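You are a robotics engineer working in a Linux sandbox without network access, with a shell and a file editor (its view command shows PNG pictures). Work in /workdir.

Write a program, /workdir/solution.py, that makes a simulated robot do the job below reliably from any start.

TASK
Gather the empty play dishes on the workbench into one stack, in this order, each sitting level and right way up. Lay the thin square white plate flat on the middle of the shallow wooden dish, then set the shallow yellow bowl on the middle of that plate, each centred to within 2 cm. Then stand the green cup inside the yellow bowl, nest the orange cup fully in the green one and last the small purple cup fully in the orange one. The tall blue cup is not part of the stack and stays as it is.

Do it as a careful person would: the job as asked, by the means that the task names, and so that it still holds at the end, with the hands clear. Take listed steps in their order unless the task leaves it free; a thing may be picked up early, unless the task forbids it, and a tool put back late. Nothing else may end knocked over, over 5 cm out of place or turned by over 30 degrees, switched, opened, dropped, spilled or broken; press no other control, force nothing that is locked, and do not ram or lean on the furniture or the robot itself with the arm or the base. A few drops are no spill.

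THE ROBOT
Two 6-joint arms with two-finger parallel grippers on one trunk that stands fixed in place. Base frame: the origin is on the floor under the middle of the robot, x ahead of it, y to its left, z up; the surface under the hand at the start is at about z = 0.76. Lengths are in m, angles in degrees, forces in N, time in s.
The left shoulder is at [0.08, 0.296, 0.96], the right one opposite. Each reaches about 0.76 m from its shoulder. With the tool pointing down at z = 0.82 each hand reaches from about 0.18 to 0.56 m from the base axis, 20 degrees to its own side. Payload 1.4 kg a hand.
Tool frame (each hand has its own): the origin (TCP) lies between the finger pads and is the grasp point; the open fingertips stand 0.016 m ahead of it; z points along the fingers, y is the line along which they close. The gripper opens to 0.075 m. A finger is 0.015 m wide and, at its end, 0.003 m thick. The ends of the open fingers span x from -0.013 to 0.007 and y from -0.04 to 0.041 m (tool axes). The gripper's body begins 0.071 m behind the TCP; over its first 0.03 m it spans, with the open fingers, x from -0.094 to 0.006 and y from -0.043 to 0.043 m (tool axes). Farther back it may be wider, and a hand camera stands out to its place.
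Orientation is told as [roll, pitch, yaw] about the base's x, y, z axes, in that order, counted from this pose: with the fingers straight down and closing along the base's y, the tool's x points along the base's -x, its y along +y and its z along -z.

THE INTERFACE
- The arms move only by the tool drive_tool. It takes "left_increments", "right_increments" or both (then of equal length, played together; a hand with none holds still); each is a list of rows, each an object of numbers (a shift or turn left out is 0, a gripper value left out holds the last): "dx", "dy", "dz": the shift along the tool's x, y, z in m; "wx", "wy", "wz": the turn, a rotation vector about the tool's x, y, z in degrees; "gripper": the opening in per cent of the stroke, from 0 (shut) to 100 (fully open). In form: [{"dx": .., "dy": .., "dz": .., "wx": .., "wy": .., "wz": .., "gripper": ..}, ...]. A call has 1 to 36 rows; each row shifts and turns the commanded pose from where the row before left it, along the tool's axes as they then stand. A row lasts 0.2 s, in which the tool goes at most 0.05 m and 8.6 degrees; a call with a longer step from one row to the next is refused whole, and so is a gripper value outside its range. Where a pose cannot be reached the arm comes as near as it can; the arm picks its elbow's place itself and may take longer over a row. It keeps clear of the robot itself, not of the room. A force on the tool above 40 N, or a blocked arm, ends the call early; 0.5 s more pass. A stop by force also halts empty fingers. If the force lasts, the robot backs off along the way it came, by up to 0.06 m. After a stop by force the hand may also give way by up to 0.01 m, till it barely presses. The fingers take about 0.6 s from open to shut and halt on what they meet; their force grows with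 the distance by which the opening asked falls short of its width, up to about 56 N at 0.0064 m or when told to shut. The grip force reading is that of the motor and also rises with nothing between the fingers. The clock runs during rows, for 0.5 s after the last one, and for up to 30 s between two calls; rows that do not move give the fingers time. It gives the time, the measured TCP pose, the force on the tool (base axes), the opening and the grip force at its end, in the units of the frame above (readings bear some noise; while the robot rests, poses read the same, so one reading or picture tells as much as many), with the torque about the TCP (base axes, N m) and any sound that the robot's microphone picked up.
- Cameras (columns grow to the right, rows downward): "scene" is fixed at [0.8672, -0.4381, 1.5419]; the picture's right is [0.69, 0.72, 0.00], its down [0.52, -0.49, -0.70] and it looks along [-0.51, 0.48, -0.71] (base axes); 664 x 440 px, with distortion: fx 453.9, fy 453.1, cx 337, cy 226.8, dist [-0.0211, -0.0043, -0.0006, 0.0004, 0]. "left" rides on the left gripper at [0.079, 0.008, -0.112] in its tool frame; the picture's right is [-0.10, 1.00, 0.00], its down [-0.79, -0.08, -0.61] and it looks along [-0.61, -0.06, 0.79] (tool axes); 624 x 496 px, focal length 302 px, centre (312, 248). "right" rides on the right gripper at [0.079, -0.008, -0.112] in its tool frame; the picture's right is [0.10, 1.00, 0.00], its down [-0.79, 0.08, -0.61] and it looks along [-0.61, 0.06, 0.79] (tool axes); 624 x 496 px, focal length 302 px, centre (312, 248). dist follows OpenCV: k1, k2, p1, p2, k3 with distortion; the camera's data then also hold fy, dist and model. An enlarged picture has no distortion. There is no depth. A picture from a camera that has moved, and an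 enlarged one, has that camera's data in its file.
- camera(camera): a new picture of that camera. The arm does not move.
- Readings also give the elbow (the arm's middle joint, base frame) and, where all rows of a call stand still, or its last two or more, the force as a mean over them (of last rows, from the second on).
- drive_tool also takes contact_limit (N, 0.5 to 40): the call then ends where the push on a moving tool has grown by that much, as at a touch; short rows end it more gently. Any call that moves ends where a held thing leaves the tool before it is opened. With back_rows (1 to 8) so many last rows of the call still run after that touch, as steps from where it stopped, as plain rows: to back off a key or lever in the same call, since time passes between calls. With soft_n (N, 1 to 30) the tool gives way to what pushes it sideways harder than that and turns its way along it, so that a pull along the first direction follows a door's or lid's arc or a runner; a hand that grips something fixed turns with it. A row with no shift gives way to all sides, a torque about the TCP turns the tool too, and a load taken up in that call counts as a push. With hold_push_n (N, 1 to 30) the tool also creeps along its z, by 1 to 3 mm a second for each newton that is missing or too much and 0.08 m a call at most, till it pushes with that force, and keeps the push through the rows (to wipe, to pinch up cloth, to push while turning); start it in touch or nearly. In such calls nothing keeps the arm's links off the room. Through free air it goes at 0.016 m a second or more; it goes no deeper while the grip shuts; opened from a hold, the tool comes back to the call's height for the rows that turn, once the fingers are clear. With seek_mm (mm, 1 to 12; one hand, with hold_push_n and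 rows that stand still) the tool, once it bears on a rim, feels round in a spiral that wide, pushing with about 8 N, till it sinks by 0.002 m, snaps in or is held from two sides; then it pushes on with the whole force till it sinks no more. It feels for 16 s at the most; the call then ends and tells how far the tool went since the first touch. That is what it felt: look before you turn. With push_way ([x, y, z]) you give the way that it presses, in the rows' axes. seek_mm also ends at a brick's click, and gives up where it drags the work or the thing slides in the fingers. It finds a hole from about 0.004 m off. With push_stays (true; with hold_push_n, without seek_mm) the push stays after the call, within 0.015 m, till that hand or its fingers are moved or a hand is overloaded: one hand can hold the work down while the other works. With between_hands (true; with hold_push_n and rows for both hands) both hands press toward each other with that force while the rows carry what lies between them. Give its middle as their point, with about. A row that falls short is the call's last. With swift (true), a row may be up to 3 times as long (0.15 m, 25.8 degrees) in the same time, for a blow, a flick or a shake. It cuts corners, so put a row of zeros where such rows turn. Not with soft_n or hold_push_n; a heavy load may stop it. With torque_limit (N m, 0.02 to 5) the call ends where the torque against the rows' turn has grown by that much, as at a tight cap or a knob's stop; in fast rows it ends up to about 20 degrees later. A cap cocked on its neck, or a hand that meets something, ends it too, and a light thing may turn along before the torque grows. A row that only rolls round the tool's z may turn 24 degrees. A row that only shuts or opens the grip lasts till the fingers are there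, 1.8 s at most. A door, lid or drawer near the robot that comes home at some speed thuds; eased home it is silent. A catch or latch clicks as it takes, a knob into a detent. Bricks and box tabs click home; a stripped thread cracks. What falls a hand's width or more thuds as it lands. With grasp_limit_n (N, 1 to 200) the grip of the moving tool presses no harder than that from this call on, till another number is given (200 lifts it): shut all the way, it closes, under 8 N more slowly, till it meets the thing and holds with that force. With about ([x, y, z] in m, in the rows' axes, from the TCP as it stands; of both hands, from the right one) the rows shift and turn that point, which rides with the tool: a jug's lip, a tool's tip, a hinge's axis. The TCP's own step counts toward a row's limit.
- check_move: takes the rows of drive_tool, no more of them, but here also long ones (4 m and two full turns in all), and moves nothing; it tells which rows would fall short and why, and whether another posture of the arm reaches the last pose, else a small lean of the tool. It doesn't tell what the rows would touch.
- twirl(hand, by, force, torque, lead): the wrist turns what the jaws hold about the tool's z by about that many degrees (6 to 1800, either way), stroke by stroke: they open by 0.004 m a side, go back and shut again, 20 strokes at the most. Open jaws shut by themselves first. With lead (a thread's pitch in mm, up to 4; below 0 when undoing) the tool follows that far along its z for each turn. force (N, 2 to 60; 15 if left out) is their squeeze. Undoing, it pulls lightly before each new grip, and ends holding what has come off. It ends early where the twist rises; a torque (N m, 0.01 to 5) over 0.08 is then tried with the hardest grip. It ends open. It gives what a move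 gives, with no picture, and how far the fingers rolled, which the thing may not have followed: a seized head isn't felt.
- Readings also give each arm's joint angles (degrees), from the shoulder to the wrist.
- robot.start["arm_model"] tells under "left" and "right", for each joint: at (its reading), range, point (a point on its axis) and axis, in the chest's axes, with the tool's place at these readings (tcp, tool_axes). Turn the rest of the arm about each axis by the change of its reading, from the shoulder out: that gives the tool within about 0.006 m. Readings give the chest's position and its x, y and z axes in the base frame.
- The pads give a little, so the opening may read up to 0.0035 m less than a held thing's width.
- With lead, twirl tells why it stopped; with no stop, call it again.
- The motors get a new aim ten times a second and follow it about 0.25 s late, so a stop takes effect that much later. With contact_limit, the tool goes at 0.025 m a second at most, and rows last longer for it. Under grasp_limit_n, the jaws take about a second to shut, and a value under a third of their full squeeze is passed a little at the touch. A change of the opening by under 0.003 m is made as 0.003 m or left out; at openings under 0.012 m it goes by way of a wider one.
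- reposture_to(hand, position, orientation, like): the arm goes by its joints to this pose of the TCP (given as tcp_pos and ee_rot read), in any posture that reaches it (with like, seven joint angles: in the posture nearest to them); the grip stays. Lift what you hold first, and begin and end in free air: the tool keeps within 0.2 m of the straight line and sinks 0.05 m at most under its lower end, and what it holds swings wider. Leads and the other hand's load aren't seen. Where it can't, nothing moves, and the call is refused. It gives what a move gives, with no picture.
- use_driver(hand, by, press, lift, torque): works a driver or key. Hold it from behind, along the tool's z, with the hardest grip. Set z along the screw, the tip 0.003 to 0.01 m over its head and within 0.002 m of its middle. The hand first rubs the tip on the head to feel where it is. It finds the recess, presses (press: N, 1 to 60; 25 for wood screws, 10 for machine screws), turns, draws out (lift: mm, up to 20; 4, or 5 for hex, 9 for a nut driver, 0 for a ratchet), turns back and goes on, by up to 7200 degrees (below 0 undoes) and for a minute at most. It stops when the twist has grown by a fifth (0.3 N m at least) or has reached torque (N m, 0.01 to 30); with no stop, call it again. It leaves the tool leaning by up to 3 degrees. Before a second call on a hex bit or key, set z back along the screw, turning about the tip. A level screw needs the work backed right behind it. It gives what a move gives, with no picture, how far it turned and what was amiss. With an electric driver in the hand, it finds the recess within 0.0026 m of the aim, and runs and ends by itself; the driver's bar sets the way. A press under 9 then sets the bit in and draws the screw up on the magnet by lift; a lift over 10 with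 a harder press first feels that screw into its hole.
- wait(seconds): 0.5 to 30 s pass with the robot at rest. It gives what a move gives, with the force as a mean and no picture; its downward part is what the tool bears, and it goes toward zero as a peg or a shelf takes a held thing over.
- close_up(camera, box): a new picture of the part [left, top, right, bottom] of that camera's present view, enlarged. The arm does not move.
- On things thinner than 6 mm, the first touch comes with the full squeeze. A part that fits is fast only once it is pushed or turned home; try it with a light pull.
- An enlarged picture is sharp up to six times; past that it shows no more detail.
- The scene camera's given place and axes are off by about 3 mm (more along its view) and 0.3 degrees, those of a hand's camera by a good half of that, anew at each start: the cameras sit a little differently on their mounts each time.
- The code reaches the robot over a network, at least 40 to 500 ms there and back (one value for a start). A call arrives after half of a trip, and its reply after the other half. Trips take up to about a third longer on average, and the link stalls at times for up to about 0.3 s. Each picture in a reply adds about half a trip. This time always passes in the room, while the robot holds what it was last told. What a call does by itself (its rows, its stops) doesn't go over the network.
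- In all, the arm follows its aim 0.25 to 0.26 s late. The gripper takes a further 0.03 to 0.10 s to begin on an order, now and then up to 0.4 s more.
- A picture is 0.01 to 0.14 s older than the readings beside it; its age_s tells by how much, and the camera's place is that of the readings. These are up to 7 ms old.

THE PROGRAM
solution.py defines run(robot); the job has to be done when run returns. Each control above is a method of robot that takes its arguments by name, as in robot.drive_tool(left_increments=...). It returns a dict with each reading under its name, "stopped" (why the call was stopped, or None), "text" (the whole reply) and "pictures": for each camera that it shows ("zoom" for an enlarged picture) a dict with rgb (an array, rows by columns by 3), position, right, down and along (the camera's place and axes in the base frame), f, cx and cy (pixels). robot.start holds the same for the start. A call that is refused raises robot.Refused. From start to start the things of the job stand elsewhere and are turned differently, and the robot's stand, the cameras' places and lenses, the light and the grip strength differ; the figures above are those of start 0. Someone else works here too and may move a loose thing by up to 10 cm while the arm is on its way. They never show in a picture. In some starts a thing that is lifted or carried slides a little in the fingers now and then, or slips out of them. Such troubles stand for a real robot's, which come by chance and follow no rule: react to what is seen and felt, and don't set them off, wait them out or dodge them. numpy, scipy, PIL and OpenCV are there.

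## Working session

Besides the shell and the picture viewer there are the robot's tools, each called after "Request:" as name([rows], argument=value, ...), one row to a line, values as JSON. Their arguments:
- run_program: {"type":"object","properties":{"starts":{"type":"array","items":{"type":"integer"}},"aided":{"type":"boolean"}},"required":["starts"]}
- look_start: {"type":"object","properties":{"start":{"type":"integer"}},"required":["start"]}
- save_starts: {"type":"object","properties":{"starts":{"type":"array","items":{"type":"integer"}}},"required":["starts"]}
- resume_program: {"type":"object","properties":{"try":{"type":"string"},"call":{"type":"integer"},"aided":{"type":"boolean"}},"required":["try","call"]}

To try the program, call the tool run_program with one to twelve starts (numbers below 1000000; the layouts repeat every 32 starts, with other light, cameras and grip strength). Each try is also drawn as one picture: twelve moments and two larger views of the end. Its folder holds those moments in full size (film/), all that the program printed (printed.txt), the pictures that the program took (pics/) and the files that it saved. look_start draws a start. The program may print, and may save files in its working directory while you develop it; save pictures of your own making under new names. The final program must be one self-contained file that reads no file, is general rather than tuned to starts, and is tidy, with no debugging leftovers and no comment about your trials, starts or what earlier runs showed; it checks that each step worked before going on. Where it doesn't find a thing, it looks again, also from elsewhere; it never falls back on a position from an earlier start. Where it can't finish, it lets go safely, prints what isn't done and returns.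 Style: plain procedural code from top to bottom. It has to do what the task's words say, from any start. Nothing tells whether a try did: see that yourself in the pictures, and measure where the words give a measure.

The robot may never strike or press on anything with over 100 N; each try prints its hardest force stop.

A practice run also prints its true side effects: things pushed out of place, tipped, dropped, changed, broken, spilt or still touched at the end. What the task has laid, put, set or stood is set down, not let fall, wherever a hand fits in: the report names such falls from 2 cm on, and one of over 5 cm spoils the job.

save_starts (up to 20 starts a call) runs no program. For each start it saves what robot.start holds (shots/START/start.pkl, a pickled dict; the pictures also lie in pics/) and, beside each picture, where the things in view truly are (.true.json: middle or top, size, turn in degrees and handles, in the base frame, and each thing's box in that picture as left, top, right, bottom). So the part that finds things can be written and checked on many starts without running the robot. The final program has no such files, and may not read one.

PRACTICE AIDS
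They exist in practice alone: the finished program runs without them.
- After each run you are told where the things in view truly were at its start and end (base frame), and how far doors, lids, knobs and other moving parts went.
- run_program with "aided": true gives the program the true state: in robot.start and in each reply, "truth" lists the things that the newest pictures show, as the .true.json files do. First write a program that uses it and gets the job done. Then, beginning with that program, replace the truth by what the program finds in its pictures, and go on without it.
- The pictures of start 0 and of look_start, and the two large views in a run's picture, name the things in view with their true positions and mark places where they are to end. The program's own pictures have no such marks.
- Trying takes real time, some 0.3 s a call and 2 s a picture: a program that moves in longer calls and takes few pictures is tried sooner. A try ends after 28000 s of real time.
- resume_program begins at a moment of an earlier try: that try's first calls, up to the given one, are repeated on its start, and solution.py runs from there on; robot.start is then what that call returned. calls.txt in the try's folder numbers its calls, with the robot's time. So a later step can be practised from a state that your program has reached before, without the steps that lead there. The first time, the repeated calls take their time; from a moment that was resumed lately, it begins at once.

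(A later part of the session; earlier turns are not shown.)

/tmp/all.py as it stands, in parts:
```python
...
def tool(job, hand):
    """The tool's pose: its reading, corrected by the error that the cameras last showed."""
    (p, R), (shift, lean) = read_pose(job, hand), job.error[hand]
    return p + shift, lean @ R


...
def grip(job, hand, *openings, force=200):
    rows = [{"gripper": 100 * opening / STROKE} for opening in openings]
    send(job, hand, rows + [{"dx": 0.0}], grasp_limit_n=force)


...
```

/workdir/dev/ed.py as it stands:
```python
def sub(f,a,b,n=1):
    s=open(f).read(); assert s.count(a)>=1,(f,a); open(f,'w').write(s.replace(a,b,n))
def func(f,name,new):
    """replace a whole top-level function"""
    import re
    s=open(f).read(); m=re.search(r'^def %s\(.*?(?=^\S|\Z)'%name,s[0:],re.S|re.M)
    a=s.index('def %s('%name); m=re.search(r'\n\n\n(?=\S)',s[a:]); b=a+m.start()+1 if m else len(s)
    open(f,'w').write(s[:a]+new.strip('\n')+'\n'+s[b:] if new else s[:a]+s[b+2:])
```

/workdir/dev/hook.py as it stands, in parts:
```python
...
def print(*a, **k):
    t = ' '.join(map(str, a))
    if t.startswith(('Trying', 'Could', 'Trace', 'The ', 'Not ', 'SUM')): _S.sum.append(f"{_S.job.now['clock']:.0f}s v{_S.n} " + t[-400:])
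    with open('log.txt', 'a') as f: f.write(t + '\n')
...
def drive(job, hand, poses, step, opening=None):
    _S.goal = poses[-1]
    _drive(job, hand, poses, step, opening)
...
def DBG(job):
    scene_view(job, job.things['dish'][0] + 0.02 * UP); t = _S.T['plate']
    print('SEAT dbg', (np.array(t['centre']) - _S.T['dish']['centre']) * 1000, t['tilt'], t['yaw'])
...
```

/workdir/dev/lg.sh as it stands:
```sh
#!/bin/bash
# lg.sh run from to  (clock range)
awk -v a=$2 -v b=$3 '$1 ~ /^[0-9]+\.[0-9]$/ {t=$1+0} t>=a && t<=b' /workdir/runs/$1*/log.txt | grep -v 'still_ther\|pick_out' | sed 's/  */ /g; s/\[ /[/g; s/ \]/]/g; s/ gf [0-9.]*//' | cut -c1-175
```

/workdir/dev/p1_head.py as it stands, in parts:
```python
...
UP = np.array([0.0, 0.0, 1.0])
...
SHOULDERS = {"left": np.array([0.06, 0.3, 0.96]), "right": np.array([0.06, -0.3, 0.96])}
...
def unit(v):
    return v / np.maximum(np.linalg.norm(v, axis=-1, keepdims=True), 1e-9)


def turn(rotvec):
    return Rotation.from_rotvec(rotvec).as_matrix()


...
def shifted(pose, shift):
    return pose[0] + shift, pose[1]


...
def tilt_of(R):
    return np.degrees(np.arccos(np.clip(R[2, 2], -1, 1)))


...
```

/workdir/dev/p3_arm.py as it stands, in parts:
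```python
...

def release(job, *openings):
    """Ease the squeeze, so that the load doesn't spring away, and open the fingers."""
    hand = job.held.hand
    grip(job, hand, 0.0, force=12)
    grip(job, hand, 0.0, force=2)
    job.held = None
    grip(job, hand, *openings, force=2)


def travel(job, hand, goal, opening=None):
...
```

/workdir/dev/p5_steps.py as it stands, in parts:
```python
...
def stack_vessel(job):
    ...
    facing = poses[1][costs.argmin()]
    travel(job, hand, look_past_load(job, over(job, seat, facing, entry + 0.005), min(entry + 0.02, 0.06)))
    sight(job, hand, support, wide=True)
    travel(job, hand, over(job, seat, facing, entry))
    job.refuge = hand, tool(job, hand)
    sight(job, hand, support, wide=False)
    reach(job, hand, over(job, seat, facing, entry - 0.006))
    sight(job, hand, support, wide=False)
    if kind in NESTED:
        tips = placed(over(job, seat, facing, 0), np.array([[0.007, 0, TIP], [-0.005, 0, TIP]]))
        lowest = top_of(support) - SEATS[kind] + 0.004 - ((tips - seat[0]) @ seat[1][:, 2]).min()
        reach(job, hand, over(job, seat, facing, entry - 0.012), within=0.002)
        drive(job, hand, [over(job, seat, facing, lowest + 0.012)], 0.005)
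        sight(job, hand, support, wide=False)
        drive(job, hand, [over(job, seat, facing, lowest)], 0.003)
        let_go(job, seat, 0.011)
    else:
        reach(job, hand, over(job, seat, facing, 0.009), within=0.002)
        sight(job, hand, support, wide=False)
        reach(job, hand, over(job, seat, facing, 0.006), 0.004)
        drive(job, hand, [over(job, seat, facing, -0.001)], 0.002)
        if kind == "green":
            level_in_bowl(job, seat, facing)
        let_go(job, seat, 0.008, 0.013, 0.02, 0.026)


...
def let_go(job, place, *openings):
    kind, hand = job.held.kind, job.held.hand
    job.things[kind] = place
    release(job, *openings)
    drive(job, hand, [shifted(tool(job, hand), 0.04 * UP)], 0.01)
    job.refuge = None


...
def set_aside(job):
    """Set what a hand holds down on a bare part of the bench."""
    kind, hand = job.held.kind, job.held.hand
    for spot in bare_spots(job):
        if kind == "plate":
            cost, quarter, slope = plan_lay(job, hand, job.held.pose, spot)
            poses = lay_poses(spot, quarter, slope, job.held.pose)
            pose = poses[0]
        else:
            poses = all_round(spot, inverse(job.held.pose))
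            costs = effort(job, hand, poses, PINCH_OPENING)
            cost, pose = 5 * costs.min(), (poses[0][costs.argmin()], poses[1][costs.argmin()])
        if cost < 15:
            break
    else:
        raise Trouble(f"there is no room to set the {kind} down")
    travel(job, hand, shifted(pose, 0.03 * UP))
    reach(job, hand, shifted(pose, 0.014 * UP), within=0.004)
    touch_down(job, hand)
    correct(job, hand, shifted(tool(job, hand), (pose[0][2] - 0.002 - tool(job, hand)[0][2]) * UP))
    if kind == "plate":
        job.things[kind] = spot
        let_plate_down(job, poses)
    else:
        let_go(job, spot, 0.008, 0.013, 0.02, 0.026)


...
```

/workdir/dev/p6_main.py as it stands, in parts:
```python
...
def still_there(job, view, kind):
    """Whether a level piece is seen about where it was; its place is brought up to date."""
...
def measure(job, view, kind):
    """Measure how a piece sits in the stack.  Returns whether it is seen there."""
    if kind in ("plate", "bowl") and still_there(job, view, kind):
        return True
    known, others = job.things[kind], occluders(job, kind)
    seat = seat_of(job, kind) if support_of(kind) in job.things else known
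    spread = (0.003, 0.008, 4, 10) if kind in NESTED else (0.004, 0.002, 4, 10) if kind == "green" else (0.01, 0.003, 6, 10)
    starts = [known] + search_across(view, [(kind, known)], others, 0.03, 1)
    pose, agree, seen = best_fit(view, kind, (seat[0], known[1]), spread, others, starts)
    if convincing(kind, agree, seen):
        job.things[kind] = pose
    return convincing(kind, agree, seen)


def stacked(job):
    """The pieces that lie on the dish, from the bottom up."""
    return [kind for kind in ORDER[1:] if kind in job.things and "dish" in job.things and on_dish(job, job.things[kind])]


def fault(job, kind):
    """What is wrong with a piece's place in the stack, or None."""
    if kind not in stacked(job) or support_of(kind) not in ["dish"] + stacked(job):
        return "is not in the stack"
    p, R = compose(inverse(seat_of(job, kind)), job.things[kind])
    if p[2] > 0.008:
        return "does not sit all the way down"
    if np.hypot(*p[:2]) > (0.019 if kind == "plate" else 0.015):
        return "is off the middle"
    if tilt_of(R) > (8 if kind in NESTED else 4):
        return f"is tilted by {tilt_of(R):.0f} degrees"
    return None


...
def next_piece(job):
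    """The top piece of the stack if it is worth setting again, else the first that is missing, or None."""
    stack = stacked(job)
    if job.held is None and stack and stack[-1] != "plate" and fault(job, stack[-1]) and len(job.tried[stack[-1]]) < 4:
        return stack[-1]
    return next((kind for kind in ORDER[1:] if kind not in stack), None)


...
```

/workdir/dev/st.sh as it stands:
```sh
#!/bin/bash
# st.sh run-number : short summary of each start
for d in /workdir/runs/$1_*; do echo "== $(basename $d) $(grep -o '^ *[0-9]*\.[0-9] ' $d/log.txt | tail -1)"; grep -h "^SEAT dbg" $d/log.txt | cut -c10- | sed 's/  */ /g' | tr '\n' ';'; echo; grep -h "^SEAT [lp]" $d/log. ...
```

```bash
cd /workdir/dev; cat > build.sh <<'E'
#!/bin/bash
cd /workdir/dev
cat p1_head.py p2_vision.py p3_arm.py p4_look.py p5_steps.py p6_main.py > /tmp/all.py
if [ "$1" = dev ]; then cat /tmp/all.py hook.py > ../solution.py; elif [ "$1" = x ]; then (grep -v '^ *DBG' /tmp/all.py; cat x1.py) > ../solution.py; else grep -v '^ *DBG' /tmp/all.py > ../solution.py; fi
python3 -m py_compile ../solution.py && wc -l ../solution.py
E
cat > x1.py <<'E'

N = {'big nesting cup':'g','middle nesting cup':'o','bubble trough':'b'}
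def run(robot):
    job = SimpleNamespace(robot=robot, now=dict(robot.start), things={}, box=None, held=None, refuge=None)
    job.error = {hand: (np.zeros(3), np.eye(3)) for hand in SHOULDERS}
    job.lead = {hand: np.zeros(6) for hand in SHOULDERS}
    def T(tag):
        r = robot.close_up(camera='scene', box=[0,0,664,440]); q=job.now
        print(tag, [(N[t['name']], *(np.array(t['centre'])*1000).round().astype(int).tolist(), t['tilt']) for t in r['truth'] if t['name'] in N], np.round((np.array(q['left_tcp_pos'])-p0)*1000,1), q['left_contact_force'])
    h='left'
    p0,R=tool(job,h); out=np.array([-0.28,0.96,0]); way=np.array([0.2,0.98,0])
    grip(job,h,0.0,force=12); grip(job,h,0.0125,force=12); T('rel')
    drive(job,h,[(p0+0.012*UP,R)],0.008); grip(job,h,0.0,0.0)
    c=p0-0.033*out
    R2=turn(-0.48*UP)@R
    drive(job,h,[(c+0.058*way+0.012*UP,R2),(c+0.058*way-0.012*UP,R2)],0.008)
    for d in (0.05,0.047,0.045,0.043,0.041,0.039):
        drive(job,h,[(c+d*way-0.012*UP,R2)],0.002); T(d)
    drive(job,h,[(c+0.06*way-0.012*UP,R2)],0.002); T('back')
    robot.wait(seconds=10); T('late')
E
./build.sh x
```

```text
1359 ../solution.py
```

Request:
resume_program(try="017_start5", call=140, aided=true)

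```text
start 5: the program ran to its end; ended at 269 s after 22 calls; force stops 0; side effects: none; picture: runs/021_start5/film.png
truly, at the start (base frame, m): art tile middle [0.6, -0.25, 0.862], turned 90.0 degrees; coin dish middle [0.552, 0.117, 0.766], turned 8.0 degrees; bubble trough middle [0.565, 0.394, 0.781], turned -78.0 degrees; big nesting cup middle [0.433, 0.398, 0.79], turned -66.0 degrees; bubble cup top [0.565, 0.394, 0.764], turned -78.0 degrees; middle nesting cup middle [0.412, 0.178, 0.788], turned 12.0 degrees; nest cup top [0.433, 0.398, 0.764], turned -66.0 degrees; small nesting cup middle [0.489, 0.279, 0.786], turned 23.0 degrees; nest cup top [0.412, 0.178, 0.764], turned 12.0 degrees; plastic cup middle [0.6, -0.25, 0.81], turned 90.0 degrees; rechargeable cell middle [0.697, -0.345, 0.791], turned -90.0 degrees; cell tester test button middle [0.71, -0.25, 0.789], slid to -0.0 (shut 0.0, open 0.003); rechargeable cell middle [0.739, -0.345, 0.791], turned -90.0 degrees; cell tester middle [0.75, -0.25, 0.798], turned -90.0 degrees; cell rack middle [0.76, -0.345, 0.769], turned -90.0 degrees; cell tester contact flap middle [0.79, -0.25, 0.84], turned to -0.0 degrees (shut 0.0, open 115.0)
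truly, at the end (base frame, m): art tile middle [0.554, 0.111, 0.766], turned 88.0 degrees; coin dish middle [0.552, 0.117, 0.766], turned 8.0 degrees; bubble trough middle [0.557, 0.105, 0.789], turned -99.0 degrees; big nesting cup middle [0.557, 0.105, 0.807], turned 0.0 degrees; middle nesting cup middle [0.558, 0.106, 0.809], turned -30.0 degrees; small nesting cup middle [0.489, 0.279, 0.786], turned 23.0 degrees; disc polisher lid middle [0.756, 0.129, 0.849], turned to -0.0 degrees (shut 0.0, open 100.0); disc polisher middle [0.76, 0.129, 0.801], turned -90.0 degrees; game disc middle [0.74, 0.309, 0.791], turned -90.0 degrees; disc stand middle [0.74, 0.309, 0.778], turned 90.0 degrees; disc polisher crank middle [0.76, 0.028, 0.822], turned to 0.0 degrees (shut 0.0, open 360.0); plastic cup middle [0.6, -0.25, 0.81], turned 90.0 degrees; counting coin bank reset button middle [0.976, 0.113, 0.913], slid to -0.0 (shut 0.0, open 0.003); toy safe number button middle [0.954, 0.337, 0.861], slid to -0.0 (shut 0.0, open 0.003); toy safe number button middle [0.954, 0.337, 0.895], slid to -0.0 (shut 0.0, open 0.003); toy safe number button middle [0.954, 0.371, 0.861], slid to -0.0 (shut 0.0, open 0.003)
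truly, parts that move: cell tester test button slides from 0 (shut) to 3 (open) mm: -0 at the start, -0 to -0 on the way, -0 at the end; cell tester contact flap turns from 0 (shut) to 115 (open) degrees: -0 at the start, -0 to -0 on the way, -0 at the end; disc polisher lid turns from 0 (shut) to 100 (open) degrees: -0 at the start, -0 to -0 on the way, -0 at the end; disc polisher crank turns from 0 (shut) to 360 (open) degrees: 0 at the start, 0 to 0 on the way, 0 at the end; counting coin bank reset button slides from 0 (shut) to 3 (open) mm: -0 at the start, -0 to -0 on the way, -0 at the end; toy safe number button slides from 0 (shut) to 3 (open) mm: -0 at the start, -0 to -0 on the way, -0 at the end
rel [('b', 558, 109, 789, 0), ('g', 558, 110, 807, 3), ('o', 558, 111, 808, 3)] [ 0.1  0.5 -0.2] [0.4, 0.7, 1.0]
0.05 [('b', 558, 109, 789, 0), ('g', 558, 110, 807, 3), ('o', 558, 111, 808, 3)] [ 19.4  18.5 -13.6] [-4.5, 1.2, 0.9]
0.047 [('b', 558, 109, 789, 0), ('g', 558, 110, 807, 3), ('o', 558, 111, 808, 3)] [ 18.4  13.  -13.7] [6.9, -1.3, -0.5]
0.045 [('b', 558, 109, 789, 0), ('g', 558, 110, 807, 3), ('o', 558, 111, 808, 3)] [ 18.3  12.7 -12.3] [-1.4, 1.4, -2.0]
0.043 [('b', 558, 109, 788, 0), ('g', 558, 110, 806, 2), ('o', 559, 111, 808, 2)] [ 18.3  10.5 -10. ] [-0.7, 0.9, -2.8]
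0.041 [('b', 557, 108, 788, 0), ('g', 558, 109, 806, 2), ('o', 559, 110, 808, 2)] [ 18.4   9.1 -10.4] [0.1, 0.4, 1.2]
0.039 [('b', 557, 105, 788, 0), ('g', 557, 106, 806, 2), ('o', 558, 107, 808, 2)] [ 17.3   6.2 -14.1] [-2.2, 1.5, 0.9]
back [('b', 557, 105, 789, 0), ('g', 557, 105, 807, 2), ('o', 558, 106, 809, 2)] [ 19.6  25.6 -13.8] [3.7, -1.3, -0.2]
late [('b', 557, 105, 789, 0), ('g', 557, 105, 807, 2), ('o', 558, 106, 809, 2)] [ 19.6  25.6 -13.8] [3.7, -1.3, -0.2]
```

```bash
cd /workdir/dev; cat > e2.py <<'E'
from ed import *
f='p3_arm.py'
func(f,'release','''
def release(job, *openings):
    """Ease the squeeze, so that the load doesn't spring away, and open the fingers."""
    hand, kind = job.held.hand, job.held.kind
    for force in (12, 2) if kind == "plate" else (12,):
        grip(job, hand, 0.0, force=force)
    job.held = None
    grip(job, hand, *openings, force=force)
''')
f='p5_steps.py'
sub(f,'let_go(job, seat, 0.011)','let_go(job, seat, 0.012)')
sub(f,'let_go(job, seat, 0.008, 0.013, 0.02, 0.026)','let_go(job, seat, 0.012, 0.02, 0.026)')
sub(f,'let_go(job, spot, 0.008, 0.013, 0.02, 0.026)','let_go(job, spot, 0.012, 0.02, 0.026)')
sub(f,'''    if kind in NESTED:
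        tips''','''    if kind in NESTED:
        seat = shifted(seat, 0.001 * unit((seat[0] - tool(job, hand)[0]) * [1, 1, 0]))
        tips''')
f='p6_main.py'
sub(f,'''    if kind in ("plate", "bowl") and still_there(job, view, kind):
        return True
''','''    if kind in ("plate", "bowl") and (still_there(job, view, kind) or kind != stacked(job)[-1]):
        return True
''')
sub(f,'if p[2] > 0.008:','if p[2] > (0.011 if kind in NESTED else 0.008):')
sub(f,'if tilt_of(R) > (8 if kind in NESTED else 4):','if tilt_of(R) > (8 if kind in NESTED else most_tilt):')
sub(f,'def fault(job, kind):','def fault(job, kind, most_tilt=7):')
sub(f,'fault(job, stack[-1]) and','fault(job, stack[-1], 4) and')
E
python3 e2.py; ./build.sh dev
```

```text
1415 ../solution.py
```

Request:
run_program(starts=[13,14,11,12,15,16,29,30], aided=true)

```text
start 13: the program ran to its end; ended at 448 s after 226 calls; force stops 0; side effects: none; picture: runs/022_start13/film.png
truly, at the start (base frame, m): art tile middle [0.6, -0.3, 0.862], turned 90.0 degrees; coin dish middle [0.595, -0.114, 0.766], turned 1.0 degrees; bubble trough middle [0.6, 0.189, 0.781], turned 90.0 degrees; big nesting cup middle [0.499, 0.367, 0.79], turned 66.0 degrees; bubble cup top [0.6, 0.189, 0.764], turned 90.0 degrees; middle nesting cup middle [0.427, -0.051, 0.788], turned -120.0 degrees; nest cup top [0.499, 0.367, 0.764], turned 66.0 degrees; small nesting cup middle [0.5, 0.075, 0.786], turned 51.0 degrees; nest cup top [0.427, -0.051, 0.764], turned -120.0 degrees; plastic cup middle [0.6, -0.3, 0.81], turned 90.0 degrees
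truly, at the end (base frame, m): art tile middle [0.601, -0.114, 0.766], turned 100.0 degrees; coin dish middle [0.595, -0.114, 0.766], turned 1.0 degrees; bubble trough middle [0.608, -0.118, 0.789], turned 74.0 degrees; big nesting cup middle [0.608, -0.118, 0.807], turned -1.0 degrees; middle nesting cup middle [0.608, -0.118, 0.809], turned -67.0 degrees; small nesting cup middle [0.607, -0.119, 0.811], turned 24.0 degrees
truly, parts that move: cell tester test button slides from 0 (shut) to 3 (open) mm: -0 at the start, -0 to -0 on the way, -0 at the end; cell tester contact flap turns from 0 (shut) to 115 (open) degrees: -0 at the start, -0 to -0 on the way, -0 at the end; circuit board contact flap turns from 0 (shut) to 115 (open) degrees: -0 at the start, -0 to -0 on the way, -0 at the end; disc polisher crank turns from 0 (shut) to 360 (open) degrees: 0 at the start, 0 to 0 on the way, 0 at the end; disc polisher lid turns from 0 (shut) to 100 (open) degrees: -0 at the start, -0 to -0 on the way, -0 at the end; orange bench drawer slides from 0 (shut) to 400 (open) mm: 0 at the start, 0 to 0 on the way, 0 at the end; toy safe number button slides from 0 (shut) to 3 (open) mm: -0 at the start, -0 to -0 on the way, -0 at the end
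448s v79 The stack is complete.

start 14: the program ran to its end; ended at 287 s after 145 calls; force stops 0; side effects: none; picture: runs/022_start14/film.png
truly, at the start (base frame, m): art tile middle [0.212, -0.566, 0.862], turned 45.0 degrees; coin dish middle [0.395, -0.344, 0.766], turned 77.0 degrees; bubble trough middle [0.585, -0.199, 0.781], turned -36.0 degrees; big nesting cup middle [0.492, -0.035, 0.79], turned -26.0 degrees; bubble cup top [0.585, -0.199, 0.764], turned -36.0 degrees; middle nesting cup middle [0.318, -0.198, 0.788], turned 3.0 degrees; nest cup top [0.492, -0.035, 0.764], turned -26.0 degrees; small nesting cup middle [0.401, -0.136, 0.786], turned -73.0 degrees; nest cup top [0.318, -0.198, 0.764], turned 3.0 degrees; plastic cup middle [0.212, -0.566, 0.81], turned 45.0 degrees; cell tester test button middle [0.29, -0.643, 0.789], slid to -0.0 (shut 0.0, open 0.003); rechargeable cell middle [0.214, -0.701, 0.791], turned -135.0 degrees; cell tester contact flap middle [0.347, -0.7, 0.84], turned to -0.0 degrees (shut 0.0, open 115.0); rechargeable cell middle [0.243, -0.731, 0.791], turned -135.0 degrees; cell tester middle [0.318, -0.672, 0.798], turned -135.0 degrees; rechargeable cell middle [0.273, -0.761, 0.791], turned -135.0 degrees
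truly, at the end (base frame, m): art tile middle [0.144, -0.597, 0.762], turned 11.0 degrees; coin dish middle [0.395, -0.344, 0.766], turned 77.0 degrees; bubble trough middle [0.585, -0.199, 0.781], turned -36.0 degrees; big nesting cup middle [0.492, -0.035, 0.79], turned -26.0 degrees; bubble cup top [0.585, -0.199, 0.764], turned -36.0 degrees; middle nesting cup middle [0.318, -0.198, 0.788], turned 3.0 degrees; small nesting cup middle [0.401, -0.136, 0.786], turned -73.0 degrees; nest cup top [0.318, -0.198, 0.764], turned 3.0 degrees; plastic cup middle [0.215, -0.563, 0.81], turned 46.0 degrees; disc polisher crank middle [0.442, -0.562, 0.822], turned to 0.0 degrees (shut 0.0, open 360.0); cell tester contact flap middle [0.347, -0.7, 0.84], turned to -0.0 degrees (shut 0.0, open 115.0); cell tester test button middle [0.29, -0.643, 0.789], slid to -0.0 (shut 0.0, open 0.003); disc polisher lid middle [0.511, -0.488, 0.849], turned to -0.0 degrees (shut 0.0, open 100.0); cell tester middle [0.318, -0.672, 0.798], turned -135.0 degrees; rechargeable cell middle [0.214, -0.701, 0.791], turned -135.0 degrees; rechargeable cell middle [0.243, -0.731, 0.791], turned -135.0 degrees
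truly, parts that move: cell tester test button slides from 0 (shut) to 3 (open) mm: -0 at the start, -0 to -0 on the way, -0 at the end; cell tester contact flap turns from 0 (shut) to 115 (open) degrees: -0 at the start, -0 to -0 on the way, -0 at the end; disc polisher crank turns from 0 (shut) to 360 (open) degrees: 0 at the start, 0 to 0 on the way, 0 at the end; disc polisher lid turns from 0 (shut) to 100 (open) degrees: -0 at the start, -0 to -0 on the way, -0 at the end; orange bench drawer slides from 0 (shut) to 400 (open) mm: 0 at the start, 0 to 0 on the way, 0 at the end; coin bank drawer slides from 0 (shut) to 85 (open) mm: 0 at the start, 0 to 0 on the way, 0 at the end; toy safe number button slides from 0 (shut) to 3 (open) mm: -0 at the start, -0 to -0 on the way, -0 at the end; toy safe door turns from 0 (shut) to 110 (open) degrees: 0 at the start, 0 to 0 on the way, 0 at the end
32s v12 Trying again: the fingers missed the plate.
70s v26 Trying again: the plate is not where it was.
110s v39 Trying again: the plate is not where it was.
157s v56 Trying again: no hand can both take and lay the plate.
196s v69 Trying again: the plate is not where it was.
237s v83 Trying again: the plate is not where it was.
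277s v96 Trying again: the plate is not where it was.
287s v96 Not done: the plate is not in the stack; the bowl is not in the stack; the green is not in the stack; the orange is not in the stack; the purple is not in the stack.

start 11: the program ran to its end; ended at 292 s after 174 calls; force stops 0; side effects: none; picture: runs/022_start11/film.png
truly, at the start (base frame, m): art tile middle [0.55, -0.25, 0.862], turned 90.0 degrees; coin dish middle [0.506, 0.174, 0.766], turned -94.0 degrees; bubble trough middle [0.549, 0.31, 0.781], turned -177.0 degrees; big nesting cup middle [0.409, 0.329, 0.79], turned -169.0 degrees; bubble cup top [0.549, 0.31, 0.764], turned -177.0 degrees; middle nesting cup middle [0.372, 0.087, 0.788], turned 46.0 degrees; nest cup top [0.409, 0.329, 0.764], turned -169.0 degrees; small nesting cup middle [0.376, 0.229, 0.786], turned 152.0 degrees; nest cup top [0.372, 0.087, 0.764], turned 46.0 degrees; plastic cup middle [0.55, -0.25, 0.81], turned 90.0 degrees; rechargeable cell middle [0.647, -0.345, 0.791], turned -90.0 degrees; game disc middle [0.69, 0.249, 0.791], turned -90.0 degrees; disc stand middle [0.69, 0.249, 0.778], turned 90.0 degrees; cell tester test button middle [0.66, -0.25, 0.789], slid to -0.0 (shut 0.0, open 0.003); rechargeable cell middle [0.689, -0.345, 0.791], turned -90.0 degrees; circuit board contact flap middle [0.71, -0.452, 0.83], turned to -0.0 degrees (shut 0.0, open 115.0)
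truly, at the end (base frame, m): art tile middle [0.508, 0.184, 0.766], turned 170.0 degrees; coin dish middle [0.506, 0.174, 0.766], turned -94.0 degrees; bubble trough middle [0.512, 0.184, 0.789], turned 151.0 degrees; big nesting cup middle [0.511, 0.183, 0.806], turned -108.0 degrees; middle nesting cup middle [0.509, 0.182, 0.808], turned 148.0 degrees; small nesting cup middle [0.508, 0.181, 0.81], turned -127.0 degrees
truly, parts that move: cell tester test button slides from 0 (shut) to 3 (open) mm: -0 at the start, -0 to -0 on the way, -0 at the end; circuit board contact flap turns from 0 (shut) to 115 (open) degrees: -0 at the start, -0 to -0 on the way, -0 at the end; disc polisher lid turns from 0 (shut) to 100 (open) degrees: -0 at the start, -0 to -0 on the way, -0 at the end; disc polisher crank turns from 0 (shut) to 360 (open) degrees: 0 at the start, 0 to 0 on the way, 0 at the end; counting coin bank reset button slides from 0 (shut) to 3 (open) mm: -0 at the start, -0 to -0 on the way, -0 at the end; cell tester contact flap turns from 0 (shut) to 115 (open) degrees: -0 at the start, -0 to -0 on the way, -0 at the end; orange bench drawer slides from 0 (shut) to 400 (open) mm: 0 at the start, 0 to 0 on the way, 0 at the end; toy safe door turns from 0 (shut) to 110 (open) degrees: 0 at the start, 0 to 0 on the way, 0 at the end
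291s v63 The stack is complete.

start 12: the program ran to its end; ended at 323 s after 191 calls; force stops 0; side effects: none; picture: runs/022_start12/film.png
truly, at the start (base frame, m): art tile middle [0.6, -0.25, 0.862], turned 90.0 degrees; coin dish middle [0.566, 0.007, 0.766], turned -121.0 degrees; bubble trough middle [0.593, 0.246, 0.781], turned -121.0 degrees; big nesting cup middle [0.511, 0.403, 0.79], turned 104.0 degrees; bubble cup top [0.593, 0.246, 0.764], turned -121.0 degrees; middle nesting cup middle [0.421, 0.08, 0.788], turned -4.0 degrees; small nesting cup middle [0.422, 0.179, 0.786], turned 133.0 degrees; plastic cup middle [0.6, -0.25, 0.81], turned 90.0 degrees
truly, at the end (base frame, m): art tile middle [0.582, 0.005, 0.766], turned 151.0 degrees; coin dish middle [0.566, 0.007, 0.766], turned -121.0 degrees; bubble trough middle [0.585, 0.007, 0.789], turned -140.0 degrees; big nesting cup middle [0.585, 0.008, 0.806], turned 104.0 degrees; bubble cup top [0.585, 0.007, 0.772], turned -140.0 degrees; middle nesting cup middle [0.585, 0.01, 0.808], turned -56.0 degrees; nest cup top [0.586, 0.006, 0.78], turned 104.0 degrees; small nesting cup middle [0.584, 0.012, 0.81], turned 47.0 degrees; nest cup top [0.585, 0.007, 0.784], turned -56.0 degrees
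truly, parts that move: cell tester test button slides from 0 (shut) to 3 (open) mm: -0 at the start, -0 to -0 on the way, -0 at the end; disc polisher crank turns from 0 (shut) to 360 (open) degrees: 0 at the start, 0 to 0 on the way, 0 at the end; cell tester contact flap turns from 0 (shut) to 115 (open) degrees: -0 at the start, -0 to -0 on the way, -0 at the end; disc polisher lid turns from 0 (shut) to 100 (open) degrees: -0 at the start, -0 to -0 on the way, -0 at the end; orange bench drawer slides from 0 (shut) to 400 (open) mm: 0 at the start, 0 to 0 on the way, 0 at the end; circuit board contact flap turns from 0 (shut) to 115 (open) degrees: -0 at the start, -0 to -0 on the way, -0 at the end; toy safe number button slides from 0 (shut) to 3 (open) mm: -0 at the start, -0 to -0 on the way, -0 at the end; toy safe door turns from 0 (shut) to 110 (open) degrees: 0 at the start, 0 to 0 on the way, 0 at the end
322s v61 The stack is complete.

start 15: the program ran to its end; ended at 440 s after 209 calls; force stops 0; side effects: none; picture: runs/022_start15/film.png
truly, at the start (base frame, m): art tile middle [0.5, -0.2, 0.862], turned 90.0 degrees; coin dish middle [0.478, -0.019, 0.766], turned 156.0 degrees; bubble trough middle [0.483, 0.21, 0.781], turned 75.0 degrees; big nesting cup middle [0.352, 0.474, 0.79], turned 108.0 degrees; bubble cup top [0.483, 0.21, 0.764], turned 75.0 degrees; middle nesting cup middle [0.325, 0.038, 0.788], turned -92.0 degrees; nest cup top [0.352, 0.474, 0.764], turned 108.0 degrees; small nesting cup middle [0.346, 0.269, 0.786], turned 90.0 degrees; nest cup top [0.325, 0.038, 0.764], turned -92.0 degrees; plastic cup middle [0.5, -0.2, 0.81], turned 90.0 degrees; rechargeable cell middle [0.597,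 -0.295, 0.791], turned -90.0 degrees; circuit board contact flap middle [0.66, -0.402, 0.83], turned to -0.0 degrees (shut 0.0, open 115.0); game disc middle [0.64, 0.243, 0.791], turned -90.0 degrees; rechargeable cell middle [0.639, -0.295, 0.791], turned -90.0 degrees; disc stand middle [0.64, 0.243, 0.778], turned 90.0 degrees; cell tester test button middle [0.61, -0.2, 0.789], slid to -0.0 (shut 0.0, open 0.003)
truly, at the end (base frame, m): art tile middle [0.486, -0.025, 0.766], turned 59.0 degrees; coin dish middle [0.478, -0.019, 0.766], turned 156.0 degrees; bubble trough middle [0.492, -0.028, 0.789], turned 112.0 degrees; big nesting cup middle [0.491, -0.029, 0.806], turned 135.0 degrees; bubble cup top [0.492, -0.028, 0.772], turned 112.0 degrees; middle nesting cup middle [0.49, -0.03, 0.808], turned -98.0 degrees; nest cup top [0.493, -0.028, 0.78], turned 135.0 degrees; small nesting cup middle [0.489, -0.03, 0.81], turned 123.0 degrees; nest cup top [0.491, -0.029, 0.784], turned -98.0 degrees
truly, parts that move: circuit board contact flap turns from 0 (shut) to 115 (open) degrees: -0 at the start, -0 to -0 on the way, -0 at the end; cell tester test button slides from 0 (shut) to 3 (open) mm: -0 at the start, -0 to -0 on the way, -0 at the end; disc polisher lid turns from 0 (shut) to 100 (open) degrees: -0 at the start, -0 to -0 on the way, -0 at the end; disc polisher crank turns from 0 (shut) to 360 (open) degrees: 0 at the start, 0 to 0 on the way, 0 at the end; cell tester contact flap turns from 0 (shut) to 115 (open) degrees: -0 at the start, -0 to -0 on the way, -0 at the end; orange bench drawer slides from 0 (shut) to 400 (open) mm: 0 at the start, 0 to 0 on the way, 0 at the end; toy safe door turns from 0 (shut) to 110 (open) degrees: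 0 at the start, 0 to 0 on the way, 0 at the end; counting coin bank reset button slides from 0 (shut) to 3 (open) mm: -0 at the start, -0 to -0 on the way, -0 at the end
319s v57 Trying again: the orange is not where it was.
336s v60 Trying again: the orange is not where it was.
357s v63 Trying again: the orange is not where it was.
380s v66 Trying again: the orange is not where it was.
438s v74 The stack is complete.

start 16: the program ran to its end; ended at 432 s after 226 calls; force stops 0; side effects: none; picture: runs/022_start16/film.png
truly, at the start (base frame, m): art tile middle [0.5, -0.25, 0.862], turned 90.0 degrees; coin dish middle [0.468, -0.103, 0.766], turned 60.0 degrees; bubble trough middle [0.454, 0.078, 0.781], turned 168.0 degrees; big nesting cup middle [0.406, 0.249, 0.79], turned 29.0 degrees; bubble cup top [0.454, 0.078, 0.764], turned 168.0 degrees; middle nesting cup middle [0.306, -0.092, 0.788], turned -3.0 degrees; small nesting cup middle [0.325, 0.002, 0.786], turned -175.0 degrees; nest cup top [0.306, -0.092, 0.764], turned -3.0 degrees; plastic cup middle [0.5, -0.25, 0.81], turned 90.0 degrees; rechargeable cell middle [0.597, -0.345, 0.791], turned -90.0 degrees; circuit board contact flap middle [0.66, -0.452, 0.83], turned to -0.0 degrees (shut 0.0, open 115.0); game disc middle [0.64, 0.099, 0.791], turned -90.0 degrees
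truly, at the end (base frame, m): art tile middle [0.475, -0.109, 0.766], turned 52.0 degrees; coin dish middle [0.468, -0.103, 0.766], turned 60.0 degrees; bubble trough middle [0.482, -0.113, 0.789], turned 90.0 degrees; big nesting cup middle [0.481, -0.113, 0.807], turned -75.0 degrees; middle nesting cup middle [0.48, -0.114, 0.809], turned 70.0 degrees; nest cup top [0.483, -0.112, 0.781], turned -75.0 degrees; small nesting cup middle [0.479, -0.114, 0.81], turned -161.0 degrees; nest cup top [0.482, -0.113, 0.784], turned 70.0 degrees; plastic cup middle [0.5, -0.25, 0.81], turned 90.0 degrees; circuit board contact flap middle [0.66, -0.452, 0.83], turned to -0.0 degrees (shut 0.0, open 115.0); rechargeable cell middle [0.597, -0.345, 0.791], turned -90.0 degrees
truly, parts that move: circuit board contact flap turns from 0 (shut) to 115 (open) degrees: -0 at the start, -0 to -0 on the way, -0 at the end; disc polisher lid turns from 0 (shut) to 100 (open) degrees: -0 at the start, -0 to -0 on the way, -0 at the end; counting coin bank reset button slides from 0 (shut) to 3 (open) mm: -0 at the start, -0 to -0 on the way, -0 at the end; disc polisher crank turns from 0 (shut) to 360 (open) degrees: 0 at the start, 0 to 0 on the way, 0 at the end; toy safe number button slides from 0 (shut) to 3 (open) mm: -0 at the start, -0 to -0 on the way, -0 at the end; cell tester test button slides from 0 (shut) to 3 (open) mm: -0 at the start, -0 to -0 on the way, -0 at the end; cell tester contact flap turns from 0 (shut) to 115 (open) degrees: -0 at the start, -0 to -0 on the way, -0 at the end; orange bench drawer slides from 0 (shut) to 400 (open) mm: 0 at the start, 0 to 0 on the way, 0 at the end
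431s v83 The stack is complete.

start 29: the program ran to its end; ended at 530 s after 260 calls; force stops 0; side effects: none; picture: runs/022_start29/film.png
truly, at the start (base frame, m): art tile middle [0.6, -0.2, 0.862], turned 90.0 degrees; coin dish middle [0.633, -0.042, 0.766], turned -62.0 degrees; bubble trough middle [0.661, 0.323, 0.781], turned 0.0 degrees; big nesting cup middle [0.466, 0.274, 0.79], turned 54.0 degrees; bubble cup top [0.661, 0.323, 0.764], turned 0.0 degrees; middle nesting cup middle [0.426, -0.017, 0.788], turned -35.0 degrees; nest cup top [0.466, 0.274, 0.764], turned 54.0 degrees; small nesting cup middle [0.406, 0.155, 0.786], turned 95.0 degrees; nest cup top [0.426, -0.017, 0.764], turned -35.0 degrees; plastic cup middle [0.6, -0.2, 0.81], turned 90.0 degrees
truly, at the end (base frame, m): art tile middle [0.64, -0.037, 0.766], turned 110.0 degrees; coin dish middle [0.634, -0.042, 0.766], turned -62.0 degrees; bubble trough middle [0.646, -0.031, 0.789], turned -55.0 degrees; big nesting cup middle [0.647, -0.032, 0.806], turned 73.0 degrees; bubble cup top [0.646, -0.031, 0.772], turned -55.0 degrees; middle nesting cup middle [0.646, -0.032, 0.808], turned 19.0 degrees; nest cup top [0.646, -0.031, 0.78], turned 73.0 degrees; small nesting cup middle [0.647, -0.032, 0.81], turned 101.0 degrees; nest cup top [0.644, -0.031, 0.784], turned 19.0 degrees
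truly, parts that move: disc polisher lid turns from 0 (shut) to 100 (open) degrees: -0 at the start, -0 to -0 on the way, -0 at the end; disc polisher crank turns from 0 (shut) to 360 (open) degrees: 0 at the start, 0 to 0 on the way, 0 at the end; counting coin bank reset button slides from 0 (shut) to 3 (open) mm: -0 at the start, -0 to -0 on the way, -0 at the end; cell tester test button slides from 0 (shut) to 3 (open) mm: -0 at the start, -0 to -0 on the way, -0 at the end; cell tester contact flap turns from 0 (shut) to 115 (open) degrees: -0 at the start, -0 to -0 on the way, -0 at the end; orange bench drawer slides from 0 (shut) to 400 (open) mm: 0 at the start, 0 to 0 on the way, 0 at the end; toy safe number button slides from 0 (shut) to 3 (open) mm: -0 at the start, -0 to -0 on the way, -0 at the end; toy safe door turns from 0 (shut) to 110 (open) degrees: 0 at the start, 0 to 0 on the way, 0 at the end
106s v21 Trying again: the bowl is not where it was.
529s v87 The stack is complete.

start 30: the program ran to its end; ended at 319 s after 184 calls; force stops 0; side effects: none; picture: runs/022_start30/film.png
truly, at the start (base frame, m): art tile middle [0.6, -0.25, 0.862], turned 90.0 degrees; coin dish middle [0.559, -0.088, 0.766], turned -3.0 degrees; bubble trough middle [0.599, 0.193, 0.781], turned -11.0 degrees; big nesting cup middle [0.488, 0.325, 0.79], turned 70.0 degrees; bubble cup top [0.599, 0.193, 0.764], turned -11.0 degrees; middle nesting cup middle [0.424, -0.091, 0.788], turned 80.0 degrees; small nesting cup middle [0.414, 0.191, 0.786], turned 13.0 degrees; nest cup top [0.424, -0.091, 0.764], turned 80.0 degrees; plastic cup middle [0.6, -0.25, 0.81], turned 90.0 degrees
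truly, at the end (base frame, m): art tile middle [0.573, -0.091, 0.766], turned 85.0 degrees; coin dish middle [0.559, -0.088, 0.766], turned -3.0 degrees; bubble trough middle [0.574, -0.098, 0.789], turned -61.0 degrees; big nesting cup middle [0.574, -0.098, 0.807], turned 78.0 degrees; bubble cup top [0.574, -0.098, 0.772], turned -61.0 degrees; middle nesting cup middle [0.573, -0.097, 0.809], turned 112.0 degrees; nest cup top [0.574, -0.098, 0.781], turned 78.0 degrees; small nesting cup middle [0.573, -0.098, 0.811], turned -8.0 degrees; nest cup top [0.573, -0.098, 0.784], turned 112.0 degrees
truly, parts that move: disc polisher lid turns from 0 (shut) to 100 (open) degrees: -0 at the start, -0 to -0 on the way, -0 at the end; disc polisher crank turns from 0 (shut) to 360 (open) degrees: 0 at the start, 0 to 0 on the way, 0 at the end; toy safe number button slides from 0 (shut) to 3 (open) mm: -0 at the start, -0 to -0 on the way, -0 at the end; cell tester test button slides from 0 (shut) to 3 (open) mm: -0 at the start, -0 to -0 on the way, -0 at the end; cell tester contact flap turns from 0 (shut) to 115 (open) degrees: -0 at the start, -0 to -0 on the way, -0 at the end; orange bench drawer slides from 0 (shut) to 400 (open) mm: 0 at the start, 0 to 0 on the way, 0 at the end; counting coin bank reset button slides from 0 (shut) to 3 (open) mm: -0 at the start, -0 to -0 on the way, -0 at the end
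319s v61 The stack is complete.
```

```bash
cd /workdir/dev; ./st.sh 022; ./lg.sh 022_start14 15 72 | awk '{k=$1 $2 $3; if (k!=p || $1 !~ /^v/) print; p=k}'
```

```text
== 022_start11  291.2 
[ 1. 11. 36.] 54 176.0;[ 2. 10. 0.] 0 170.0;[ 2. 10. 0.] 0 170.0;
pl 11/10mm 0/0d
pl 10/10mm 0/0d | bo 3/3mm 0/0d
level [-1.2 -0.3 1.7] 0.4 1 [ 0. 0. 18.]
 bo 4/4mm 0/0d | gr 0/0mm 1/1d
 gr 1/1mm 5/5d | or 1/2mm 4/5d z5
 or 1/2mm 5/5d z6 | pu 3/1mm 4/5d z7
END pl 10/10mm 0/0d | bo 4/4mm 0/0d | gr 1/1mm 5/5d | or 1/2mm 5/5d z6 | pu 3/1mm 4/5d z7
== 022_start12  322.4 
[10. -5. 38.] 54 150.0;[12. -7. 22.] 29 158.0;[16. -2. 8.] 10 151.0;
pl 16/16mm 0/0d
pl 16/16mm 0/0d | bo 4/3mm 0/0d
level [-1.2 1.1 1.3] 0.0 1 [ 0. 0. 18.]
 bo 5/4mm 0/0d | gr 1/1mm 4/4d
 gr 1/1mm 6/6d | or 4/2mm 6/6d z7
 or 4/2mm 6/6d z8 | pu 3/2mm 5/6d z9
END pl 16/16mm 0/0d | bo 5/4mm 0/0d | gr 1/1mm 6/6d | or 4/2mm 6/6d z8 | pu 3/2mm 5/6d z9
== 022_start13  447.5 
[ 3. 1. 29.] 40 92.0;[6. 0. 0.] 0 100.0;[6. 0. 0.] 0 100.0;
pl 5/6mm 0/0d
pl 5/6mm 0/0d | bo 2/2mm 0/0d
pl 5/6mm 0/0d | bo 2/2mm 0/0d
level [-1.7 -0.4 2.5] 0.8 1 [ 0. 0. 19.]
 bo 5/4mm 0/0d | gr 1/1mm 4/4d
level [-1.4 0. 1.5] 0.4 1 [ 0. 0. 18.]
 bo 8/7mm 0/0d | gr 1/0mm 2/2d
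 gr 1/0mm 3/2d | or 3/0mm 2/2d z6
 or 3/0mm 2/2d z6 | pu 4/1mm 2/2d z4
END pl 5/6mm 0/0d | bo 9/8mm 0/0d | gr 2/0mm 3/2d | or 3/0mm 2/2d z6 | pu 4/1mm 2/2d z4
== 022_start14  287.2 

END 
== 022_start15  438.5 
[ 5. -4. 32.] 46 66.0;[ 8. -6. 0.] 0 59.0;[ 8. -6. 0.] 0 59.0;
pl 10/10mm 0/0d
pl 10/10mm 0/0d | bo 8/7mm 0/0d
level [0.5 0.6 0.5] 0.4 1 [ 0. 0. 18.]
 bo 7/7mm 0/0d | gr 1/0mm 1/1d
 gr 1/1mm 5/4d | or 1/1mm 4/4d z4
 gr 1/1mm 5/4d | or 1/1mm 4/4d z4
 gr 1/1mm 5/4d | or 1/1mm 4/4d z4
 gr 1/1mm 5/4d | or 1/1mm 4/4d z4
 gr 1/1mm 5/4d | or 1/1mm 4/4d z4
 or 2/1mm 4/4d z5 | pu 3/1mm 3/4d z5
END pl 10/10mm 0/0d | bo 7/7mm 0/0d | gr 1/1mm 5/4d | or 2/1mm 4/4d z5 | pu 3/1mm 3/4d z5
== 022_start16  431.0 
[12. -9. 40.] 53 59.0;[ 6. -6. 0.] 0 52.0;[ 6. -6. 0.] 0 52.0;
pl 10/8mm 0/0d
pl 10/9mm 0/0d | bo 4/4mm 0/0d
level [-0.5 1.6 1.5] 0.5 2 [ 0. 0. 18.]
 bo 4/4mm 0/0d | gr 1/1mm 6/7d
level [0.1 0.5 0.5] 0.7 4 [ 1. 0. 19.]
 bo 5/4mm 0/0d | gr 1/2mm 5/6d
level [-0.1 -0.4 2.3] 1.4 2 [-1. -1. 18.]
 bo 9/8mm 0/0d | gr 1/1mm 3/2d
 gr 1/0mm 3/3d | or 3/1mm 4/3d z8
 or 3/1mm 5/4d z7 | pu 3/1mm 5/4d z5
END pl 10/9mm 0/0d | bo 9/8mm 0/0d | gr 1/1mm 4/4d | or 3/1mm 5/4d z7 | pu 3/1mm 5/4d z5
== 022_start29  529.0 
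[10. 7. 39.] 54 118.0;[7. 7. 0.] 0 110.0;[7. 7. 0.] 0 110.0;
pl 10/10mm 0/0d
pl 10/10mm 0/0d
pl 10/10mm 0/0d | bo 2/1mm 0/0d
level [-0.9 0.8 1.3] 0.4 1 [ 0. 0. 18.]
 bo 5/5mm 0/0d | gr 2/1mm 4/3d
level [-1.8 0.4 1.9] 0.6 1 [ 0. 0. 18.]
 bo 11/10mm 0/0d | gr 2/1mm 4/4d
level [3.2 0.8 6.2] 0.6 0 [ 2. 1. 23.]
level [ 1.7 -1.5 1.9] 1.3 1 [ 0. 0. 18.]
 bo 11/11mm 0/0d | gr 1/0mm 2/2d
 gr 3/1mm 5/4d | or 3/1mm 3/4d z4
 or 2/1mm 3/4d z3 | pu 4/1mm 3/4d z4
END pl 9/8mm 0/0d | bo 9/8mm 0/0d | gr 3/1mm 5/4d | or 2/1mm 3/4d z3 | pu 4/1mm 3/4d z4
== 022_start30  318.6 
[13. 0. 39.] 53 87.0;[14. -3. 0.] 0 85.0;[14. -3. 0.] 0 85.0;
pl 14/14mm 0/0d
pl 14/14mm 0/0d | bo 8/9mm 0/0d
level [-0.2 -0. 1.3] 0.1 1 [ 0. 0. 19.]
 bo 7/7mm 0/0d | gr 2/0mm 1/2d
 gr 1/0mm 1/2d | or 3/1mm 2/2d z5
 or 3/1mm 2/2d z5 | pu 4/1mm 2/2d z4
END pl 14/14mm 0/0d | bo 7/7mm 0/0d | gr 1/0mm 2/2d | or 3/1mm 2/2d z5 | pu 4/1mm 2/2d z4
 18.0 take_plate:travel r rows 20 at [228. -471.6 976.2] miss [0.9 -1.8 -2.6] F [1.3 -0.8 1.5] open 75.0 q [-8 8 123 69 -66 20] 
 v009 sight plate a 0.93 s 0.86 dp [3.4 -5.3 0.6] dr [-2.1 -2.8 1.3] | true [212. -566. 862.] tilt 0 err [3. -1.6 0.6]
 error right [4.3 0.5 2.1] [2.1 2.8 -1.3]
 21.9 take_plate:reach r rows 13 at [225.3 -470.1 888.9] miss [-1.8 -0.3 0.1] F [0.6 -2. 1.5] open 75.0 q [-7 18 136 43 -69 21] 
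 v010 sight plate a 0.80 s 1.00 dp [-0.5 -0.7 0.1] dr [0.8 -0.1 -0.1] | true [212. -566. 862.] tilt 0 err [-0.8 2.9 0.1]
 error right [4.7 1.7 0.6] [1.3 2.8 -1.2]
 23.5 take_plate:reach r rows 4 at [223.2 -489.5 891.5] miss [1.6 -0.5 2.8] F [3.2 1.9 -2.8] open 75.0 q [-12 13 140 29 -69 6] 
 v011 sight plate a 0.86 s 1.00 dp [-1.2 -1. 2.8] dr [0.5 -0. -0.1] | true [212. -566. 862.] tilt 0 err [-1.6 2.6 2.8]
 error right [5.9 2.9 -2.9] [0.8 2.8 -1.2]
 25.4 take_plate:reach r rows 5 at [217.4 -504.2 888.6] miss [0.1 0.2 -0.1] F [3.2 2.1 -0.8] open 75.0 q [-17 10 143 19 -68 -5] 
 26.8 take_plate:reach r rows 4 at [212.9 -517.8 889.5] miss [-0.6 0.1 0.8] F [3.1 1.1 -1.7] open 75.0 q [-20 8 146 10 -67 -14] 
 v012 sight plate a 0.72 s 0.99 dp [-0.6 -0.6 2.5] dr [0. -0.2 0.] | true [212. -566. 862.] tilt 0 err [-1. 3. 2.5]
 error right [6.6 3.5 -5.4] [0.8 3. -1.2]
 29.4 take_plate:grip r rows 7 at [212.4 -517.2 886.] miss [-1. 0.7 -2.8] F [1.6 -0.6 -1.3] open 28.1 q [-20 8 146 10 -67 -14] 
 30.8 take_plate:drive r rows 4 at [213.3 -517.6 896.6] miss [0.9 -0.4 -0.9] F [0.7 0. -2.1] open 28.1 q [-20 6 145 13 -67 -14] 
 32.5 take_plate:grip r rows 5 at [214. -517. 897.2] miss [1.6 0.2 -0.3] F [0.2 0.4 -1.3] open 0.0 q [-20 6 144 14 -67 -14] 
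Trying again: the fingers missed the plate.
 34.7 back_off:drive r rows 8 at [225.1 -471.1 887.9] miss [-2. -1.3 -0.9] F [-2.3 -2. 1.] open 0.0 q [-9 15 137 41 -68 17] 
 39.7 park:travel r rows 22 at [286.3 -525. 1069.9] miss [-0. 1.4 1.1] F [-0.1 -0.4 -1.9] open 0.0 q [-48 -3 87 68 3 -2] 
 50.4 find:travel l rows 31 at [271. 120. 1050.2] miss [-2.2 -1.1 -1.4] F [-0.4 1.6 0.2] open 75.0 q [-40 5 82 84 0 0] 
 60.4 park:travel l rows 31 at [284.7 527.2 1070.] miss [-1.7 0.8 1.2] F [1.9 1.7 3.5] open 75.0 q [45 0 85 70 0 0] 
 68.6 take_plate:travel r rows 36 at [674.7 -215.5 976.5] miss [-1.6 -16.3 -1.8] F [-3.8 0.6 2.6] open 74.7 q [-2 38 96 -30 21 82] 
 69.8 take_plate:travel r rows 3 at [674.9 -199.1 975.3] miss [-1.4 0.1 -3.] F [-0.1 -1. 1.9] open 74.7 q [0 39 96 -33 22 84] 
 v026 sight plate a 0.21 s 0.95 dp [-0.7 -5.4 -5.4] dr [0.3 1. -0.4] | true [144. -597. 762.] tilt 0 err [628. 417.7 94.6]
Trying again: the plate is not where it was.
```

```bash
cd /workdir/dev; awk '$2>25 && $2<41' ../runs/022_start14/calls.txt | tr '\n' ';'; python3 show.py 022_start14 9 11 12 13; ls ../runs/022_start14/film | head -3
```

```text
17 25.4 s drive_tool;18 26.8 s drive_tool;19 26.9 s camera;20 29.4 s drive_tool;21 30.8 s drive_tool;22 32.5 s drive_tool;23 34.7 s drive_tool;24 39.7 s drive_tool;25 39.8 s camera;26 39.9 s close_up;27 40.9 s close_up;00_0s.png
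01_18s.png
02_35s.png
```

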